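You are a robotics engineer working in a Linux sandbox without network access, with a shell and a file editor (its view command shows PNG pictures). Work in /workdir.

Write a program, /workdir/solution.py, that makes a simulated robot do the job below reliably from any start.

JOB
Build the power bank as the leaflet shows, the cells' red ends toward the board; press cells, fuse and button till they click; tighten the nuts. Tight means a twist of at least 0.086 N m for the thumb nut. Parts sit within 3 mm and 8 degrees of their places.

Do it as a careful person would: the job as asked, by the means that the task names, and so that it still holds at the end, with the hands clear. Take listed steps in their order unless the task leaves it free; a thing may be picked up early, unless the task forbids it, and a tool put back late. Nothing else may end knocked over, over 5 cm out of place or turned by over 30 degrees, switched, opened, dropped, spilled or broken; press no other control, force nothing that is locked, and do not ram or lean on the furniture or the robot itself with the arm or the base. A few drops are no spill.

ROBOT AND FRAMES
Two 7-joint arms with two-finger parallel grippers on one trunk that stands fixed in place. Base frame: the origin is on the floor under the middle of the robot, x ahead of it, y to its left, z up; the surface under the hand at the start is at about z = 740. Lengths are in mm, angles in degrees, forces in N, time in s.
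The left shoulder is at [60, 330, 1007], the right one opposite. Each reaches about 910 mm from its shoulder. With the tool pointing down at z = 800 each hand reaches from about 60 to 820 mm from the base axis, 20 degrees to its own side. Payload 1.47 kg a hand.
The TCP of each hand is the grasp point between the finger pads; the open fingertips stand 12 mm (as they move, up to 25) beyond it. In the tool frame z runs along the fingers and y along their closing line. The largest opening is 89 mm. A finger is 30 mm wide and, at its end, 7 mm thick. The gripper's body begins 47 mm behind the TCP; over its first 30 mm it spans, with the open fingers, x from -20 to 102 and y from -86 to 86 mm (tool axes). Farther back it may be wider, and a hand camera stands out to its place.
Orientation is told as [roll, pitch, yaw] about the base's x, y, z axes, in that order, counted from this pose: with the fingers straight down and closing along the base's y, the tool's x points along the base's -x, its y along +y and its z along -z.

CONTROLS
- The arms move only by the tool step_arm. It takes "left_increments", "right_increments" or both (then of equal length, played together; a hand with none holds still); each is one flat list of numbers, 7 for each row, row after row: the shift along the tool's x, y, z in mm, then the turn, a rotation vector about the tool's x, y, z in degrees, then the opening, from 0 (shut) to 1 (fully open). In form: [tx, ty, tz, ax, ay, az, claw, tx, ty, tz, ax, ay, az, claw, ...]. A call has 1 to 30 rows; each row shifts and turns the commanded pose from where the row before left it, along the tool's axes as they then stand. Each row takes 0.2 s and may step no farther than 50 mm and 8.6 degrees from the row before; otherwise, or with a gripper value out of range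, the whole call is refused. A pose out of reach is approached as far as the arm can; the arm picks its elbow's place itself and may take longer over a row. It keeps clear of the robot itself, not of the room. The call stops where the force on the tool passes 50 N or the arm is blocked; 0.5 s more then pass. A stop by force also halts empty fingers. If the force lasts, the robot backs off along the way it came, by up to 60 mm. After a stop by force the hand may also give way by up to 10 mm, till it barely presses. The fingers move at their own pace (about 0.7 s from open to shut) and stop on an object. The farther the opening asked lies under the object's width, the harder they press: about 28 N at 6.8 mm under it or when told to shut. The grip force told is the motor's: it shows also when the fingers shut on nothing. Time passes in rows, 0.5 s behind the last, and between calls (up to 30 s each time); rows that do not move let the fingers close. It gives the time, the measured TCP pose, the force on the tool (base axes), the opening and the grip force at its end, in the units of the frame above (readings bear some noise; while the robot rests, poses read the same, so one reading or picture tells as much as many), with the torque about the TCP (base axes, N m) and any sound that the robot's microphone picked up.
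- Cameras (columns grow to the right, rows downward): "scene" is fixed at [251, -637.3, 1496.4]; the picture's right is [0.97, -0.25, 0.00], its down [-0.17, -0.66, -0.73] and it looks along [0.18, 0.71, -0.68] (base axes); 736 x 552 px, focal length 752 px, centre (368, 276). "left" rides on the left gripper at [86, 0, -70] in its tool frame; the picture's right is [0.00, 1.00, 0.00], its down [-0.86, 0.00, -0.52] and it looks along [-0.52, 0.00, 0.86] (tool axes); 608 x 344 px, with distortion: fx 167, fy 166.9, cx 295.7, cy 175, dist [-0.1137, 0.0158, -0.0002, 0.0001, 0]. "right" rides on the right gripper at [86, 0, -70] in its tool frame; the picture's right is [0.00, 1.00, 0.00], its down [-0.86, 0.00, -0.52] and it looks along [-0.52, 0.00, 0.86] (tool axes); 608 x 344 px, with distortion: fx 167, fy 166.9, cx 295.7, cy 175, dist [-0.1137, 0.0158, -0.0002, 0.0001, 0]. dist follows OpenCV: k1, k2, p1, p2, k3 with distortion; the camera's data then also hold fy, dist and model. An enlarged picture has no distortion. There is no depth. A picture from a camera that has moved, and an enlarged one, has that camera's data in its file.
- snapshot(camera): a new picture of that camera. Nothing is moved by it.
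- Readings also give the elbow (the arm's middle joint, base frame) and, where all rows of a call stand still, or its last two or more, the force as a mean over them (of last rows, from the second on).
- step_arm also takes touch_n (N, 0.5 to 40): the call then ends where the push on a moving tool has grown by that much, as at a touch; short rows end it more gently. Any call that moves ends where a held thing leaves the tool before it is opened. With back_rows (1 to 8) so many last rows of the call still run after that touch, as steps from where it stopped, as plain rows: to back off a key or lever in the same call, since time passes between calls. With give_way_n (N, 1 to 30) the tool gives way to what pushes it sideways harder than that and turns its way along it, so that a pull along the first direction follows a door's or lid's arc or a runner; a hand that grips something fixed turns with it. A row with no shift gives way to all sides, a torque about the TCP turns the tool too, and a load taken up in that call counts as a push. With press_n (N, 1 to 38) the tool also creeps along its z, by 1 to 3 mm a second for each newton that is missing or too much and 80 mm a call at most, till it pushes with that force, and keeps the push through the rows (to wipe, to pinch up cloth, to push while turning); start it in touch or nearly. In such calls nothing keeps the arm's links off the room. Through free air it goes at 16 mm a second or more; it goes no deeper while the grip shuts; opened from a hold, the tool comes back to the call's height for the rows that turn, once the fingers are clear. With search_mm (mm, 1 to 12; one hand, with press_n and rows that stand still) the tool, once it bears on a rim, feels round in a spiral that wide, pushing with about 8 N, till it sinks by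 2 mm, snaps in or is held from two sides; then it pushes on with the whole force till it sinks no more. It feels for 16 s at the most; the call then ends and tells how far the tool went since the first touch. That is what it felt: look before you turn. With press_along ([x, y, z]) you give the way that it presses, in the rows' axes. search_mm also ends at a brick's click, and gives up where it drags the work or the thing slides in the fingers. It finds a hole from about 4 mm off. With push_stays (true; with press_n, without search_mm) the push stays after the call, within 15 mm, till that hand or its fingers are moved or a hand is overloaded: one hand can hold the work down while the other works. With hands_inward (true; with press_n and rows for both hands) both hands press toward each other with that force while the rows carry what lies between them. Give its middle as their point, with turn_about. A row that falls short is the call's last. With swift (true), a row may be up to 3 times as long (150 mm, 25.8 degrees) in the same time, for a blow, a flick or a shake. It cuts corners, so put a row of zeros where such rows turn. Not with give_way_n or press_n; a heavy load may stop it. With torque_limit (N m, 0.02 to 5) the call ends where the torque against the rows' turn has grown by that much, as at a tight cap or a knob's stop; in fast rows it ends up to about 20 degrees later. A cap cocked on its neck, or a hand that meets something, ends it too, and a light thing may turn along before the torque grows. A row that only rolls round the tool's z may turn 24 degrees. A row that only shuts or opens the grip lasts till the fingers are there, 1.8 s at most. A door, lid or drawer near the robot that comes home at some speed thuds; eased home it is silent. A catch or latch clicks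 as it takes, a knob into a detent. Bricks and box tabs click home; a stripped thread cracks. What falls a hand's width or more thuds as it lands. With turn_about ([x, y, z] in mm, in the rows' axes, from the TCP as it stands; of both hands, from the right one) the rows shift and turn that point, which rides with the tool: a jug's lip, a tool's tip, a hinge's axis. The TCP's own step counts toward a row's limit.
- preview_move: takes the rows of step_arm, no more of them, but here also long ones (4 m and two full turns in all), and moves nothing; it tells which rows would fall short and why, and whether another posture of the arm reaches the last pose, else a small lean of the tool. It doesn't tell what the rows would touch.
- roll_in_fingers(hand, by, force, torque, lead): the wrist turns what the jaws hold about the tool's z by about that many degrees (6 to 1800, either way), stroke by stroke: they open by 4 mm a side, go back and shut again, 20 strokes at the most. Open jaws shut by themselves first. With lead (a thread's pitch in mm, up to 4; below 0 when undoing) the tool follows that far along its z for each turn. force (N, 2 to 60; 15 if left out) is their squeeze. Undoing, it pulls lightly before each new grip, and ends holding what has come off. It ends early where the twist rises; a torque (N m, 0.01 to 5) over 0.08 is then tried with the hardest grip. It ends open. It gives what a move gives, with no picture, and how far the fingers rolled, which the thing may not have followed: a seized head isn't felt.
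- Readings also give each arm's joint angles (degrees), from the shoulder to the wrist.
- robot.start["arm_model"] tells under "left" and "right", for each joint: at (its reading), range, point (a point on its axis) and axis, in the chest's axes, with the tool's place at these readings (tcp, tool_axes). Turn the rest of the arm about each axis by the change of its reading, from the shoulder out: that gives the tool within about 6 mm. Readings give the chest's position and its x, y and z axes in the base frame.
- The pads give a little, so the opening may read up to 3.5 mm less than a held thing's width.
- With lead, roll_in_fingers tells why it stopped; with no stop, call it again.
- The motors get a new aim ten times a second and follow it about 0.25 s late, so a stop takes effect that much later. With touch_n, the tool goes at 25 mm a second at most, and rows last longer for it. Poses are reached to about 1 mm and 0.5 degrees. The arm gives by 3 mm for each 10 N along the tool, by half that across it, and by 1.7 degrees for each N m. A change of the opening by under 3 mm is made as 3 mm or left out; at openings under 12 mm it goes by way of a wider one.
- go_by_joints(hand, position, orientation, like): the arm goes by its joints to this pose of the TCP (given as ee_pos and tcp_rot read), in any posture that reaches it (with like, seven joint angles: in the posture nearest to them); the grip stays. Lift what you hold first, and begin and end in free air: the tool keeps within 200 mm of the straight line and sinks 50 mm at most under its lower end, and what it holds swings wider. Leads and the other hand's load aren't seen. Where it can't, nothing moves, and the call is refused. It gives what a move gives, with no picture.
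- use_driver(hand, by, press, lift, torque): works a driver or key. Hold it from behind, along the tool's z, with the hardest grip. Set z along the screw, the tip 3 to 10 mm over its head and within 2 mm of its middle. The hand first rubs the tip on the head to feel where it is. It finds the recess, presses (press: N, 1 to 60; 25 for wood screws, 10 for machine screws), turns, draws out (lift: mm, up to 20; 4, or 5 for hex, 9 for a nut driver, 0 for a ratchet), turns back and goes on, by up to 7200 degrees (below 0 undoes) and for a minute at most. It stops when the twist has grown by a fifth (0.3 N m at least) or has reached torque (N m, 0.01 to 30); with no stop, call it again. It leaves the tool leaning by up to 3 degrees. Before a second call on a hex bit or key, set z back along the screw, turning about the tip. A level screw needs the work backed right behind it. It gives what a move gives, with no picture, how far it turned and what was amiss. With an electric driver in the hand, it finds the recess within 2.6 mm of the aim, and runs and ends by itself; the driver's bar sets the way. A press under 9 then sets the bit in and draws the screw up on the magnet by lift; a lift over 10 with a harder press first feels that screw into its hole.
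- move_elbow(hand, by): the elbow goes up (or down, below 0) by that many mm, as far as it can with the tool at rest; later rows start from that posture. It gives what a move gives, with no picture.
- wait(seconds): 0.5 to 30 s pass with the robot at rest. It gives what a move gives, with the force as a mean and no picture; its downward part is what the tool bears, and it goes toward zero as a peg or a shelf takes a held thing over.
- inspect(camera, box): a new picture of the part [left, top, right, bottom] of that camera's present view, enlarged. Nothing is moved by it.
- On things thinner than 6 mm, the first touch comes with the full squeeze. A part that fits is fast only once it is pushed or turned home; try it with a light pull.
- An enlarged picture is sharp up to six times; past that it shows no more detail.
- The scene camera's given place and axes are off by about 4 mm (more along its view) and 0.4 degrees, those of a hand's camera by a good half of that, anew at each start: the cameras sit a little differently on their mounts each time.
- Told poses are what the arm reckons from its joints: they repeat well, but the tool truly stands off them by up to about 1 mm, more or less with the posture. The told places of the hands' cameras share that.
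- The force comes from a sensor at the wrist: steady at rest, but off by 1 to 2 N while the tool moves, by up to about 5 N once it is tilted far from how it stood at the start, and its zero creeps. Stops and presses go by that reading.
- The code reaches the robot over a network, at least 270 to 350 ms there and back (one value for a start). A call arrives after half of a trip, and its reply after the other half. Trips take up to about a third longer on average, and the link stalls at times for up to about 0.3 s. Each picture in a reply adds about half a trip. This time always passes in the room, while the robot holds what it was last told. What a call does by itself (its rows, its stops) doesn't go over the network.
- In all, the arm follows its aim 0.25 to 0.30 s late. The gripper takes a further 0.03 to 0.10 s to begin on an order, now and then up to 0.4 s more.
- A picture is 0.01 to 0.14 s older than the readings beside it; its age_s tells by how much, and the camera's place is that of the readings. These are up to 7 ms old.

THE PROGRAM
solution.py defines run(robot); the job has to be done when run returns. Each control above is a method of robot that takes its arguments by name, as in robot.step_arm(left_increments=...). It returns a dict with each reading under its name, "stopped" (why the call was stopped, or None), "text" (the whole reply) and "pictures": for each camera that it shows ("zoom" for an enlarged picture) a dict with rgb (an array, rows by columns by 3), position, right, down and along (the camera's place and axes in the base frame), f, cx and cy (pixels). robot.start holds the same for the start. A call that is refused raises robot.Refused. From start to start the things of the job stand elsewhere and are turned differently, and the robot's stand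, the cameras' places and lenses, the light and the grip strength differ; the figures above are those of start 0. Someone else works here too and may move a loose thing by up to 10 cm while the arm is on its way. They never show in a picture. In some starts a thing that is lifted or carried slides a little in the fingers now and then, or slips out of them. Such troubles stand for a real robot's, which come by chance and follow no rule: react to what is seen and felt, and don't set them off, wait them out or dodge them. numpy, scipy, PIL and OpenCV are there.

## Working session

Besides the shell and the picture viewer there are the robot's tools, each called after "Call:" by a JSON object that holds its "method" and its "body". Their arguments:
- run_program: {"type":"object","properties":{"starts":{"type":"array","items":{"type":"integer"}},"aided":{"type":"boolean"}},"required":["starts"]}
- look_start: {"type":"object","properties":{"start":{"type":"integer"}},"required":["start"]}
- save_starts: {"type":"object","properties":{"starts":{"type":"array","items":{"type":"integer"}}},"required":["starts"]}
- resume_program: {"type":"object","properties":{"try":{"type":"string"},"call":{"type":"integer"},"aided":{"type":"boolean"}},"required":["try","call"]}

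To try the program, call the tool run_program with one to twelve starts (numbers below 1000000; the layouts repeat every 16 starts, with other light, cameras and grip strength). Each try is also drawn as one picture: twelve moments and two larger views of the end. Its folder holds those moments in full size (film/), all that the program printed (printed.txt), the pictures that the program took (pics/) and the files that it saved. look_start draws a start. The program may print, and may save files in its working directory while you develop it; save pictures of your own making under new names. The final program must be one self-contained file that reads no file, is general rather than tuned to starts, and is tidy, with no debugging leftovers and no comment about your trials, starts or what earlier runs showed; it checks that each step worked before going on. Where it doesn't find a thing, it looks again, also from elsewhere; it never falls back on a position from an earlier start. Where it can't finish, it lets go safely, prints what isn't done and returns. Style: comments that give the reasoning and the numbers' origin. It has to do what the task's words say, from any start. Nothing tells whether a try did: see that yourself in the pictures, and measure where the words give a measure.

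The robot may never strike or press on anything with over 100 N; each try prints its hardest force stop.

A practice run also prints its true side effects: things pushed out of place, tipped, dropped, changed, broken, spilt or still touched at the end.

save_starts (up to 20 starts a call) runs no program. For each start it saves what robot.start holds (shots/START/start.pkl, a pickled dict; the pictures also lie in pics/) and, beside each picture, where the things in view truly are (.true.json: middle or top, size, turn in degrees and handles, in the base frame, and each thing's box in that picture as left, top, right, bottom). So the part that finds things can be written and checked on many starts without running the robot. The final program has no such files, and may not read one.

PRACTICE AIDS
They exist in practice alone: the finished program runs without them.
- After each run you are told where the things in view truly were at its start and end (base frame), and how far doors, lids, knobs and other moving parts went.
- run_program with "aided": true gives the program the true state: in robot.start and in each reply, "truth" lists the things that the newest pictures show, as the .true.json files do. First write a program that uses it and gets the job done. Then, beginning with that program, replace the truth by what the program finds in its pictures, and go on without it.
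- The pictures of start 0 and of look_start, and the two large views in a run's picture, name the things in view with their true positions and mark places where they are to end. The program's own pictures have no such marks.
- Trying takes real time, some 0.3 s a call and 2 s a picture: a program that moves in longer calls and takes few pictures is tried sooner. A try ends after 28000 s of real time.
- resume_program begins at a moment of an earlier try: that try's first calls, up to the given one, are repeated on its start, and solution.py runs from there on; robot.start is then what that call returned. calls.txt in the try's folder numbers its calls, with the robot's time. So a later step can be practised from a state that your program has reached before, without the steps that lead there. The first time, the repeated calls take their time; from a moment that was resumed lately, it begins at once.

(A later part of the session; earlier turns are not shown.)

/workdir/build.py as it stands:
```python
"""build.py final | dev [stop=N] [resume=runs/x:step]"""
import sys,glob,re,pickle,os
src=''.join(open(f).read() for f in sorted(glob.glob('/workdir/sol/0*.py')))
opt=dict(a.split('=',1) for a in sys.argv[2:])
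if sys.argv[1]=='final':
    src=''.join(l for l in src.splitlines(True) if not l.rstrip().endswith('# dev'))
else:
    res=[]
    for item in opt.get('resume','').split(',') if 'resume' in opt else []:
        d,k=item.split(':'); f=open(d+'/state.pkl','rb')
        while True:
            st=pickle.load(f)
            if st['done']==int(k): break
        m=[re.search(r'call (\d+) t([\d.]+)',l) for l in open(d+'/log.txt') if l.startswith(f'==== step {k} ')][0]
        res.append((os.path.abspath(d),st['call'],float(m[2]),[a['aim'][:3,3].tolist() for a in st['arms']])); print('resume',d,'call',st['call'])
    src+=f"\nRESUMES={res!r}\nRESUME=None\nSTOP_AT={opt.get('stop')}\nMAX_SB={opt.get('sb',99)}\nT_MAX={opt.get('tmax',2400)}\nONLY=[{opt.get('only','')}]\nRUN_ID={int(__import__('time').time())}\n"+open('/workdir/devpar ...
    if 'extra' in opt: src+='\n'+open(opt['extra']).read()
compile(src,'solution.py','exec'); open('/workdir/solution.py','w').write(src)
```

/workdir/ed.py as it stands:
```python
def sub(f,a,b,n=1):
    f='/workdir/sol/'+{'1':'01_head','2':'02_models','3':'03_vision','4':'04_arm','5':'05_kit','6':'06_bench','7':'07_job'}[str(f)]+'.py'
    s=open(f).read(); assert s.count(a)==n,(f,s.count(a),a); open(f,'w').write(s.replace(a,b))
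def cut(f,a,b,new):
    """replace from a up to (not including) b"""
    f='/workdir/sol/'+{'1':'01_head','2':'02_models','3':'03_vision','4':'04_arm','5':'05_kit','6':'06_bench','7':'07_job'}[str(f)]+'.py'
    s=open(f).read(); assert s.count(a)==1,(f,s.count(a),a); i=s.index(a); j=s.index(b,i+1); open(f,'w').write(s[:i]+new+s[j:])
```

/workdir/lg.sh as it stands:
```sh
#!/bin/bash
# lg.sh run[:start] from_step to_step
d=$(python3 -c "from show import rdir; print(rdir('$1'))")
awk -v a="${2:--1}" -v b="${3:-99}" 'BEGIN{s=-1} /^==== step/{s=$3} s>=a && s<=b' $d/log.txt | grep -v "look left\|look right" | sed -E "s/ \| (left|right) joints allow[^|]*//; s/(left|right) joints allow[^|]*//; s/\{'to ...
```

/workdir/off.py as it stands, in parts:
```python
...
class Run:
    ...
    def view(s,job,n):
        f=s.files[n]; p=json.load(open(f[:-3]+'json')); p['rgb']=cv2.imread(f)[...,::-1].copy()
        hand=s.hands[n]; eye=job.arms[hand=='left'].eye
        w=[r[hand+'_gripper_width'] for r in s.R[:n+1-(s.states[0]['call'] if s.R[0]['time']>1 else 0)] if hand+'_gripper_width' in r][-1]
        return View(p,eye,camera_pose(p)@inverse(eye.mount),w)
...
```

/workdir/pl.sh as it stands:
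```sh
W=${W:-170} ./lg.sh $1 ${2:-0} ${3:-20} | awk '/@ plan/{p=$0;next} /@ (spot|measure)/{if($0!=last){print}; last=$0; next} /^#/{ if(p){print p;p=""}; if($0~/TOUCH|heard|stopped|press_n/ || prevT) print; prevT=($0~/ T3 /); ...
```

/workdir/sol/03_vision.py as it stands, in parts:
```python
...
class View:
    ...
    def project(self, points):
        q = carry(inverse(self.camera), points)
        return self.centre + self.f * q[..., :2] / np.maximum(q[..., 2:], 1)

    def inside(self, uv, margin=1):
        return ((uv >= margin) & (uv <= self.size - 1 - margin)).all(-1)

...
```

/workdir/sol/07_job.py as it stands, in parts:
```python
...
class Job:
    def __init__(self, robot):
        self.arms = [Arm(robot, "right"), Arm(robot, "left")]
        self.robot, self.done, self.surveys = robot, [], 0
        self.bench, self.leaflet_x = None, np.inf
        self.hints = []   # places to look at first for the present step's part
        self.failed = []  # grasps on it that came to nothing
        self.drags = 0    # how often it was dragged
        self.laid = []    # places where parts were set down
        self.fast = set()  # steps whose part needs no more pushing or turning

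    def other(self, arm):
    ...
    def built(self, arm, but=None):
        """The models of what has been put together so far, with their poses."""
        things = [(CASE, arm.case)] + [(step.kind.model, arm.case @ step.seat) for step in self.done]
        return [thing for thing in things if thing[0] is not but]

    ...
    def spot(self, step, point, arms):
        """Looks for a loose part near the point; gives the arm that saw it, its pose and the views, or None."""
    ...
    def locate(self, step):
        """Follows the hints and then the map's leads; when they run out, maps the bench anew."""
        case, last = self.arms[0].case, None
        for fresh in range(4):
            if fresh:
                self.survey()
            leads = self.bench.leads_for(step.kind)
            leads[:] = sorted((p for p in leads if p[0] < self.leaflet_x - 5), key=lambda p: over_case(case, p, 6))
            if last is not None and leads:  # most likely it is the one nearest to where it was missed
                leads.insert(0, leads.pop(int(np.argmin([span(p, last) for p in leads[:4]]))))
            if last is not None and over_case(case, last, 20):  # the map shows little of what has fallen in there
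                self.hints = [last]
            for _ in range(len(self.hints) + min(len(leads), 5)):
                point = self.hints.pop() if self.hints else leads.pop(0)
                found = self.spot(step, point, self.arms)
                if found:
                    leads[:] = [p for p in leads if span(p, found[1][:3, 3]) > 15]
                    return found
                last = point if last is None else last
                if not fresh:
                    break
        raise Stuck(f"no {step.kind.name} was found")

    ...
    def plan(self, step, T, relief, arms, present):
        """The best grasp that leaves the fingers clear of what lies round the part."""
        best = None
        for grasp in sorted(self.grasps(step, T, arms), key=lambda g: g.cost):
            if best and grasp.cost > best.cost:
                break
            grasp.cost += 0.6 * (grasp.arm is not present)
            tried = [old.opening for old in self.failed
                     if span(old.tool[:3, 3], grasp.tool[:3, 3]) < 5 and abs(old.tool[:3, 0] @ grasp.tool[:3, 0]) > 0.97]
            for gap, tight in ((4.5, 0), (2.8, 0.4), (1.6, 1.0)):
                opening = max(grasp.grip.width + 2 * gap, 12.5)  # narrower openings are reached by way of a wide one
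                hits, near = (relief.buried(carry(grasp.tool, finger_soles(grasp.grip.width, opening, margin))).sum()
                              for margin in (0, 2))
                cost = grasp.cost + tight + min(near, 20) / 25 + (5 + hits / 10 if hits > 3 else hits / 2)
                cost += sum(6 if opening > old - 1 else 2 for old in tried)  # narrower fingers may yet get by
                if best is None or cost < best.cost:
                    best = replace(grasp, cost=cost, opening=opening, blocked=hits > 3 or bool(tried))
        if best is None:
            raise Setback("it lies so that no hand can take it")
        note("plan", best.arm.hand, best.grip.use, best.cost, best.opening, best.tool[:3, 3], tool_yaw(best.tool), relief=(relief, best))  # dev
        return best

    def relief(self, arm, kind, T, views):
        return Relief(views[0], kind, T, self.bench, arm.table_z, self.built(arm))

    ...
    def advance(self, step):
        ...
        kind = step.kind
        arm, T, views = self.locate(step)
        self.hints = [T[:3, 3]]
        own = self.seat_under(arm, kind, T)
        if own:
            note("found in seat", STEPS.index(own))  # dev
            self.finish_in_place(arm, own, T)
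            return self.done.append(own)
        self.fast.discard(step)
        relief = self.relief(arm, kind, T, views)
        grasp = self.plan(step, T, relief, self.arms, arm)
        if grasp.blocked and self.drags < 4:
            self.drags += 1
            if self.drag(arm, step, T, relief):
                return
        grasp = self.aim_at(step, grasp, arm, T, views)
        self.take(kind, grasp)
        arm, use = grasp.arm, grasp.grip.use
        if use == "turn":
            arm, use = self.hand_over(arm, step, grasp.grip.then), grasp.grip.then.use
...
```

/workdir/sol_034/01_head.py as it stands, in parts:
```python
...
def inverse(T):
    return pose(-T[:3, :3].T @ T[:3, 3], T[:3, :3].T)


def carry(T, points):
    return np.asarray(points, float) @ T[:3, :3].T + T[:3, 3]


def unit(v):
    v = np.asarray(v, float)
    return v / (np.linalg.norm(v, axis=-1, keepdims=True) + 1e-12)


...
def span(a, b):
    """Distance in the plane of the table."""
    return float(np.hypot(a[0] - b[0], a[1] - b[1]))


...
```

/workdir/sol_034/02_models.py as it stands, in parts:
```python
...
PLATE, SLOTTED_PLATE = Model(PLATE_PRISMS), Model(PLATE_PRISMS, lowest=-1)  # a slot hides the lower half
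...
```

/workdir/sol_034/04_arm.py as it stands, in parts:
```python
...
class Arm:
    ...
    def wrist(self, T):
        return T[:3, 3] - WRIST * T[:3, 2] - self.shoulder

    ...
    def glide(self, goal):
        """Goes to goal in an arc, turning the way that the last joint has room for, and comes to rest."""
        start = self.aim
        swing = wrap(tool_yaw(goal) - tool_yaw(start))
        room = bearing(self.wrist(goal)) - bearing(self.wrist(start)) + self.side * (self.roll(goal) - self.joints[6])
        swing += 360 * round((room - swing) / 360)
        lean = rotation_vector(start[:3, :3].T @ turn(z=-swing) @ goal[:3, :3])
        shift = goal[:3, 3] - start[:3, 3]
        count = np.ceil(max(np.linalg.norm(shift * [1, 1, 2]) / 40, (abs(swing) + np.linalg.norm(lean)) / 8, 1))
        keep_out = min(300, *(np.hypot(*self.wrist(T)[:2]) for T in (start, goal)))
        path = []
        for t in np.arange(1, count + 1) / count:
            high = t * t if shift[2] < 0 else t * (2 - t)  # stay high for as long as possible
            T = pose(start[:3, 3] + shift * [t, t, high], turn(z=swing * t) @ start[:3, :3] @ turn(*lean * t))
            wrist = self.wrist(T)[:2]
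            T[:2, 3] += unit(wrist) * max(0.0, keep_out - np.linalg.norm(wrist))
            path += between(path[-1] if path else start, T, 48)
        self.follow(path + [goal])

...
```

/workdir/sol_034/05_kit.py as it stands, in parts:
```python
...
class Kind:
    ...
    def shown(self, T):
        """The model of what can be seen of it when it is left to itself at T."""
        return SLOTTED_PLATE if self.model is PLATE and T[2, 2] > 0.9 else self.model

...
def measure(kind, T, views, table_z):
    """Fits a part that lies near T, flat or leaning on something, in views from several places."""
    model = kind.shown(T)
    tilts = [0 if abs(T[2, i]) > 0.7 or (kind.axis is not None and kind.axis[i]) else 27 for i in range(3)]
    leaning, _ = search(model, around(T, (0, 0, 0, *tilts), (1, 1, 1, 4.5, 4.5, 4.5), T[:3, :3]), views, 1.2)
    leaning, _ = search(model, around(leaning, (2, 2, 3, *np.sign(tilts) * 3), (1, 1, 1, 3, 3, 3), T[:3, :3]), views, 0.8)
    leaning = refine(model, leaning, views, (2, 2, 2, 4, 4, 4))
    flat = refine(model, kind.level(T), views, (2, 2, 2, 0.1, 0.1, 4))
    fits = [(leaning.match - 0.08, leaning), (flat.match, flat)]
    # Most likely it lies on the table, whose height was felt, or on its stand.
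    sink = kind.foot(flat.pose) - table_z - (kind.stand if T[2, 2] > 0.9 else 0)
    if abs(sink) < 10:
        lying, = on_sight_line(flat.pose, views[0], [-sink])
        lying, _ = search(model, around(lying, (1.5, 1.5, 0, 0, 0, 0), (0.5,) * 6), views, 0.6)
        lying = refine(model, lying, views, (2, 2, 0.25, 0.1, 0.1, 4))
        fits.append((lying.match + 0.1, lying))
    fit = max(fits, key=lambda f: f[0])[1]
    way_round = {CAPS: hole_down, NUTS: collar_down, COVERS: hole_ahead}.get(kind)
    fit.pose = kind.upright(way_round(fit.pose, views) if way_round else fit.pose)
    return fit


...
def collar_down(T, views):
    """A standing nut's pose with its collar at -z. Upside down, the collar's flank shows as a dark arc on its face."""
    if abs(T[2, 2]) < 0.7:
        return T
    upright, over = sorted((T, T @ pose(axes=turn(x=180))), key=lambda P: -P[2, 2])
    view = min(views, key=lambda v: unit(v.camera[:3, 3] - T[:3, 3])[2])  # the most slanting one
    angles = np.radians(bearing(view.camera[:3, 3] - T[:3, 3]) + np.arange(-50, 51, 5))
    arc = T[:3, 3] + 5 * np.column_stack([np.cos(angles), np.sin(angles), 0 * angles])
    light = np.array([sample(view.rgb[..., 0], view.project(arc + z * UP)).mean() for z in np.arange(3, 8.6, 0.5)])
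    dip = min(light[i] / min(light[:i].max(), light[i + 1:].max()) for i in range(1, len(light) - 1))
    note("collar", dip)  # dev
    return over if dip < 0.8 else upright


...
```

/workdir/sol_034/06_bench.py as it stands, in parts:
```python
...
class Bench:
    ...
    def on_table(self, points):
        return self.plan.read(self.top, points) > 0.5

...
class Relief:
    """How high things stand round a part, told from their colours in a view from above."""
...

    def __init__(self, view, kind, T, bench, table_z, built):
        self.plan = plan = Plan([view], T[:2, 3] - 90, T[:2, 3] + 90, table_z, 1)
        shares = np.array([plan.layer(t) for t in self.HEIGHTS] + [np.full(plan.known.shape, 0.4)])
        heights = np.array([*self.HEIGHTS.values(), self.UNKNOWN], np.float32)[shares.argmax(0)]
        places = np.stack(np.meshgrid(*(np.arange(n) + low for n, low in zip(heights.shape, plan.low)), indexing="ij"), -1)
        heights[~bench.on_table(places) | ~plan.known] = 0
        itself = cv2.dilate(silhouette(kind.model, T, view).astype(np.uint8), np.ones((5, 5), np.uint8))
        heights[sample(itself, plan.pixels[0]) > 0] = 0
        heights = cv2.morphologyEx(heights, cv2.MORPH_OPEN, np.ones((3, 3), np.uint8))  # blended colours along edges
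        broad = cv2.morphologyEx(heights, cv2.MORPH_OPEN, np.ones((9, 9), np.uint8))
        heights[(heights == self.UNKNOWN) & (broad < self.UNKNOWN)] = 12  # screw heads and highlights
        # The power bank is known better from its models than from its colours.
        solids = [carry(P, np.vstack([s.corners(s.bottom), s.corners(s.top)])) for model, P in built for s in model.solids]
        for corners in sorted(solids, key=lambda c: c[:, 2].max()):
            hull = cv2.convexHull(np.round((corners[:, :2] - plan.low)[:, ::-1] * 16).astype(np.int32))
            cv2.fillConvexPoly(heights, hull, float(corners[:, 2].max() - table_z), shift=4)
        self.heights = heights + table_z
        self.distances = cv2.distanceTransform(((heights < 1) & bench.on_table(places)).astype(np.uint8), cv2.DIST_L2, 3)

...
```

```bash
cd /workdir && cat > e5.py <<'EOF'
from ed import *
sub(6,'def __init__(self, view, kind, T, bench, table_z, built):','def __init__(self, view, kind, T, bench, table_z, built, slots):')
sub(6,'''        heights[~bench.on_table(places) | ~plan.known] = 0
''','''        for slot in slots:  # the plates' rack is thicker than the jig and the tray
            heights[(shares.argmax(0) == 1) & (np.linalg.norm(places - slot[:2], axis=-1) < 45)] = 12
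        heights[~bench.on_table(places) | ~plan.known] = 0
''')
sub(7,'return Relief(views[0], kind, T, self.bench, arm.table_z, self.built(arm))','return Relief(views[0], kind, T, self.bench, arm.table_z, self.built(arm), self.slots)')
sub(7,'''        self.laid = []    # places where parts were set down
''','''        self.laid = []    # places where parts were set down
        self.slots = []   # places where plates stood in their rack
''')
sub(7,'''        self.fast.discard(step)
''','''        self.fast.discard(step)
        if kind.shown(T) is SLOTTED_PLATE:
            self.slots.append(T[:3, 3])
''')
sub(7,'''            tried = [old.opening for old in self.failed
                     if span(old.tool[:3, 3], grasp.tool[:3, 3]) < 5 and abs(old.tool[:3, 0] @ grasp.tool[:3, 0]) > 0.97]
''','''            # What stopped the fingers once will do so wherever they come down on the same ground.
            tried = [old.opening for old in self.failed if abs(old.tool[:3, 0] @ grasp.tool[:3, 0]) > 0.97
                     and (np.abs(carry(inverse(old.tool), grasp.tool[:3, 3])[:2]) < (14, 5)).all()]
''')
sub(7,'''                if found:
                    leads[:]''','''                if found and span(found[1][:3, 3], point) > 35:  # the views show too little of what is round it
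                    found = self.spot(step, found[1][:3, 3], self.arms) or found
                if found:
                    leads[:]''')
sub(4,'''        keep_out = min(300, *(np.hypot(*self.wrist(T)[:2]) for T in (start, goal)))
''','''        ends = [np.hypot(*self.wrist(T)[:2]) for T in (start, goal)]
''')
sub(4,'''            wrist = self.wrist(T)[:2]
            T[:2, 3] += unit(wrist) * max(0.0, keep_out - np.linalg.norm(wrist))
''','''            wrist = self.wrist(T)[:2]  # it is kept within the arm's range on the way
            T[:2, 3] += unit(wrist) * np.clip(np.linalg.norm(wrist), min(300, *ends), max(680, *ends)) - wrist
''')
sub(5,'''    model = kind.shown(T)
    tilts''','''    model, views = kind.shown(T), [view for view in views if view.inside(view.project(T[:3, 3]), 15)] or views
    tilts''')
sub(5,'for z in np.arange(3, 8.6, 0.5)])','for z in np.arange(3, 8.6, 0.5)]) + 1')
EOF
python3 e5.py; for s in 48 63 52 49; do echo == $s; W=150 ./pl.sh 34:$s | awk '/slipped/{n=11; print prev} n>0{print; n--} {prev=$0}' | grep -v "collar\|cap end\|@ sight"; done
```

```text
== 48
#84 t187.4 r 3  [278.0 95.0 845.2] [-0.2 0.1 180.0] F [-0.2 0.1 0.3] w 0.0 : the held thing left the tool;
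  @ SETBACK it slipped out of the fingers 
  @ spot contact plate [277.34  95.89 754.4   -0.02  -0.02   0.02] 0.82 [d018]
  @ spot contact plate [277.34  95.89 754.4   -0.02  -0.02   0.02] 0.82 [d019]
  @ plan right seat 0.25 12.5 [277.33  95.9  787.57] -179.98 
  @ measure [277.33  95.89 754.42   0.05   0.09  -0.16] [277.32  95.89 754.42   0.06   0.11  -0.18] 0.86 0.83 [d020]
  @ plan right seat 0.25 12.5 [277.38  95.86 787.59] 179.82 
#93 t203.8 r 1  [277.6 94.8 787.7] [0.2 0.0 180.0] F [-0.2 0.3 0.6] w 2.8  
  @ in hand [  -0.26   -0.     33.2  -180.     -0.     -0.13] [  -0.28   -0.49   33.   -180.     -0.01   -0.17] 0.55 [d021]
  @ lowered 6.8 [ 0.35 -0.34 -6.8 ] 
#100 t216.1 r 1  [408.7 150.0 802.1] [0.2 0.1 -179.8] F [0.2 0.1 1.3] w 12.8  
#128 t276.8 l 4  [569.0 -88.4 831.8] [-0.1 0.4 -156.1] F [-0.2 0.8 -0.2] w 0.0 : the held thing left the tool
  @ SETBACK it slipped out of the fingers 
  @ spot cell [570.49 -88.01 748.78  -0.     0.01  23.77] 0.78 [d033]
  @ spot cell [570.49 -88.01 748.78  -0.     0.01  23.77] 0.78 [d034]
  @ plan left seat 0.37 27.3 [570.5  -88.01 771.22] -156.23 
  @ measure [570.34 -87.92 749.34   0.11  -0.52  23.79] [570.32 -87.9  749.34   0.11  -0.54  23.78] 0.87 0.69 [d035]
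  @ plan left seat 0.37 27.3 [570.13 -87.99 771.78] -156.22 
#137 t294.8 l 1  [569.6 -88.2 771.9] [-0.2 0.7 -156.6] F [-0.3 0.6 0.4] w 18.0  
  @ in hand [  0.06   0.    22.46 180.    -0.     0.06] [  -0.02    0.02   22.14 -180.      0.01   -0.14] 0.8 [d036]
#143 t308.3 l 15 T3 [397.1 45.4 802.1] [0.1 0.1 89.9] F [0.1 0.5 0.3] w 18.0 : TOUCH
  @ lowered 20.77 [  0.27   0.26 -20.77] 
#164 t349.9 r 3  [309.5 183.9 831.7] [-0.1 0.5 -11.4] F [-0.1 -0.5 0.4] w 0.0 : the held thing left the 
  @ SETBACK it slipped out of the fingers 
  @ spot cell [309.17 183.93 749.28   0.     0.01 -11.24] 0.75 [d043]
  @ spot cell [309.17 183.93 749.28   0.     0.01 -11.24] 0.75 [d044]
  @ plan right seat 0.69 27.3 [315.06 182.76 771.72] -11.24 
  @ measure [309.09 183.76 749.32   0.02   0.24 -11.5 ] [309.06 183.72 749.36   0.03   0.27 -11.53] 0.75 0.84 [d045]
  @ plan right seat 0.69 27.3 [315.04 182.5  771.77] -11.53 
#173 t369.3 r 1  [315.3 182.0 771.6] [0.0 0.0 -11.8] F [0.1 -0.6 0.9] w 18.4  
#175 t373.0 r 11  [335.1 81.4 832.1] [0.0 0.1 -66.6] F [0.0 -0.5 0.4] w 0.0 : the held thing left the too
#175 t373.0 r 11  [335.1 81.4 832.1] [0.0 0.1 -66.6] F [0.0 -0.5 0.4] w 0.0 : the held thing left the too
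  @ SETBACK it slipped out of the fingers 
  @ spot cell [335.91  94.23 749.03   0.03   0.04 -66.79] 0.67 [d046]
  @ spot cell [335.91  94.23 749.03   0.03   0.04 -66.79] 0.67 [d047]
  @ plan right seat 2.68 23.9 [331.19 105.24 772.88] -66.79 [d048]
  @ measure [336.08  94.33 749.33   0.24   0.37 -67.05] [336.1   94.32 749.34   0.27   0.41 -67.07] 0.76 0.8 [d049]
  @ plan right seat 0.44 27.3 [336.17  94.15 773.18] -67.07 
#186 t393.5 r 1  [336.4 93.3 773.9] [0.2 0.5 -67.0] F [0.2 -0.4 0.7] w 18.0  
  @ in hand [  0.12  -0.    24.36  -0.   179.97   0.  ] [  0.11  -0.27  24.91  -0.02 179.98   0.  ] 0.58 [d050]
  @ lowered 17.81 [ -0.01   0.17 -17.81] 
#192 t404.0 r 1  [420.0 44.3 801.9] [0.0 0.1 -90.2] F [0.2 -0.3 0.7] w 23.6  
== 63
#346 t711.9 l 4  [596.7 39.7 825.9] [0.2 0.4 -69.5] F [0.0 1.0 0.1] w 0.0 : the held thing left the tool; 
  @ SETBACK it slipped out of the fingers 
  @ spot circuit board [595.35  45.32 740.76   0.01  -0.02  20.18] 0.6 [d109]
  @ spot circuit board [595.35  45.32 740.76   0.01  -0.02  20.18] 0.6 [d110]
  @ plan left seat 0.71 25.0 [596.72  41.56 771.48] -69.82 
  @ measure [595.65  45.42 740.95   0.31   0.15  20.36] [595.66  45.46 740.99   0.34   0.15  20.39] 0.76 0.58 [d111]
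  @ plan left seat 0.83 25.0 [597.16  41.55 771.68] -69.61 
#355 t736.4 l 1  [597.0 41.0 772.1] [0.1 0.5 -69.6] F [-0.2 0.8 0.5] w 16.1  
  @ in hand [  4.07  -0.    31.07 127.23 127.23   0.12] [  3.69  -0.1   31.25 127.21 127.28   0.05] 0.77 [d112]
#361 t750.4 l 17 T3 [404.4 30.7 786.4] [0.1 0.0 179.7] F [-0.2 1.3 0.4] w 16.1 : TOUCH
  @ lowered 0.29 [ 0.52 -0.11 -0.29] 
#529 t1377.8 l 18  [337.5 3.7 840.2] [-0.2 0.0 -122.3] F [-0.3 -0.3 -0.2] w 0.0 : the held thing left the 
  @ SETBACK it slipped out of the fingers 
  @ spot thumb nut [332.7    5.85 745.2   -0.01   0.01  -1.97] 0.88 [d160]
  @ spot thumb nut [332.7    5.85 745.2   -0.01   0.01  -1.97] 0.88 [d161]
  @ plan left seat 0.03 24.8 [332.7    5.86 767.92] 148.03 
  @ measure [332.77   5.93 745.     0.06   0.03  -2.79] [332.81   5.94 745.01   0.07   0.04  -2.79] 0.88 0.97 [d162]
  @ plan left seat 0.03 24.8 [332.82   5.91 767.73] 147.21 
#538 t1397.5 l 1  [332.3 5.8 767.4] [0.0 0.1 147.2] F [-0.7 -0.2 -0.1] w 14.7  
  @ in hand [   0.3     0.     22.5  -180.      0.     -0.16] [   0.61   -0.14   20.81 -180.     -0.     -0.4 ] 0.9 [d163]
== 52
#308 t619.9 l 15  [469.7 23.4 914.9] [-0.2 0.1 180.0] F [1.0 -1.0 0.1] w 0.0  | heard: thud: the held thing
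  @ SETBACK it slipped out of the fingers 
  @ spot fuse [ 489.59   74.17  742.46   11.07 -121.83 -121.86] 0.71 [d083]
  @ spot fuse [ 489.59   74.17  742.46   11.07 -121.83 -121.86] 0.71 [d084]
  @ plan left shift 5.92 22.2 [487.06  87.93 765.91] 100.38 [d085]
  @ measure [ 489.38   73.61  742.64   11.24 -121.7  -121.82] [ 489.36   73.55  742.64   11.27 -121.67 -121.81] 0.72 0.62 [d086]
  @ plan left shift 6.0 22.2 [486.79  87.29 766.1 ] 100.57 [d087]
#317 t636.2 l 1  [486.5 87.2 765.6] [-0.1 0.1 100.6] F [0.9 -0.9 0.5] w 18.9  
  @ set down [ 530.    120.    742.2    11.29 -121.72 -121.72] 
#320 t644.0 l 21 T3 [528.1 133.1 765.9] [0.1 -0.1 100.6] F [0.7 -0.9 0.8] w 18.9 : TOUCH
#321 t645.3 l 1  [527.1 133.6 765.9] [0.1 -0.1 100.6] F [0.9 -1.0 0.7] w 26.7  
  @ spot fuse [ 530.1   119.72  742.51   11.52 -121.6  -121.6 ] 0.71 [d088]
== 49
#196 t404.6 l 4  [394.0 -258.9 830.8] [-0.1 0.2 66.3] F [-0.2 -0.1 -0.2] w 0.0 : the held thing left the to
  @ SETBACK it slipped out of the fingers 
  @ spot cell [ 398.11 -256.41  748.59    0.06    0.04 -111.04] 0.64 [d051]
  @ spot cell [ 398.11 -256.41  748.59    0.06    0.04 -111.04] 0.64 [d052]
  @ plan left seat 0.52 27.3 [ 398.1  -256.43  771.03] 68.96 
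  @ measure [ 398.42 -256.87  749.29   -0.04   -0.03 -111.36] [ 398.42 -256.89  749.3    -0.05   -0.03 -111.38] 0.83 0.73 [d053]
  @ plan left seat 0.52 27.3 [ 398.42 -256.87  771.74] 68.62 
#205 t422.0 l 1  [398.0 -256.8 771.8] [-0.1 -0.3 68.5] F [0.4 -0.6 0.7] w 18.4  
  @ in hand [  0.43  -0.    22.38 180.    -0.    -0.21] [  0.64  -0.03  23.18 180.     0.05  -0.4 ] 0.69 [d054]
  @ lowered 19.96 [  0.21  -0.23 -19.96] 
#212 t434.9 l 1  [570.0 -36.3 802.0] [-0.1 -0.1 89.9] F [0.3 -0.6 2.5] w 24.1  
```

```bash
cd /workdir && python3 build.py dev tmax=3000 && python3 t36.py 33:33 && cat t24.py | head -20 && python3 -m pyflakes solution.py 2>/dev/null | head
```

```text
33:33 55 contact plate [491.52  -8.79 740.75] blocked True drag True 2.8 [array([479.87,  34.68, 740.55])]
33:33 135 fuse [636.83 -88.38 741.21] blocked True drag True 3.7 [array([621.83, -62.4 , 741.6 ])]
from off import *
ims=[]
for run,kind,looks,pt in [('29:34',CLAMPS,(261,263),None),('29:34',CLAMPS,(278,280),None),('29:32',NUTS,(533,535),None),('29:32',NUTS,(549,551),None),('29:32',NUTS,(575,577),None),('29:37',NUTS,(396,398),None),('29:37',NUTS,(401,403),None),('29:37',NUTS,(412,414),None),('29:39',FUSES,(402,404),None),('29:38',FUSES,(296,298),None),('29:42',CELLS,(130,132),None)]:
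    r=Run(run); job=r.job(looks[0]); views=[r.view(job,n) for n in looks]; arm=job.arms[r.hands[looks[0]]=='left']
    built=job.built(arm); seen=[v.behind(built) for v in views]
    pt=views[0].camera[:3,3].copy(); pt[2]=740
    t=time.time()
    for fit in parts_near(kind,pt,seen,arm.table_z):
        g=genuine(kind,fit,seen,arm.table_z,built)
        print(run,looks,six(fit.pose),'%.2f'%fit.match,g,'%.1fs'%(time.time()-t))
        if g: break
    ims+=[draw(v,[(kind.model,fit.pose)],f'{run} {looks[0]}') for v in seen]
ims=[cv2.resize(i,(380,215),interpolation=cv2.INTER_AREA) for i in ims]
while len(ims)%4: ims.append(np.zeros_like(ims[0]))
cv2.imwrite('pics/m.png',np.vstack([np.hstack(ims[i:i+4]) for i in range(0,len(ims),4)])[...,::-1])
```

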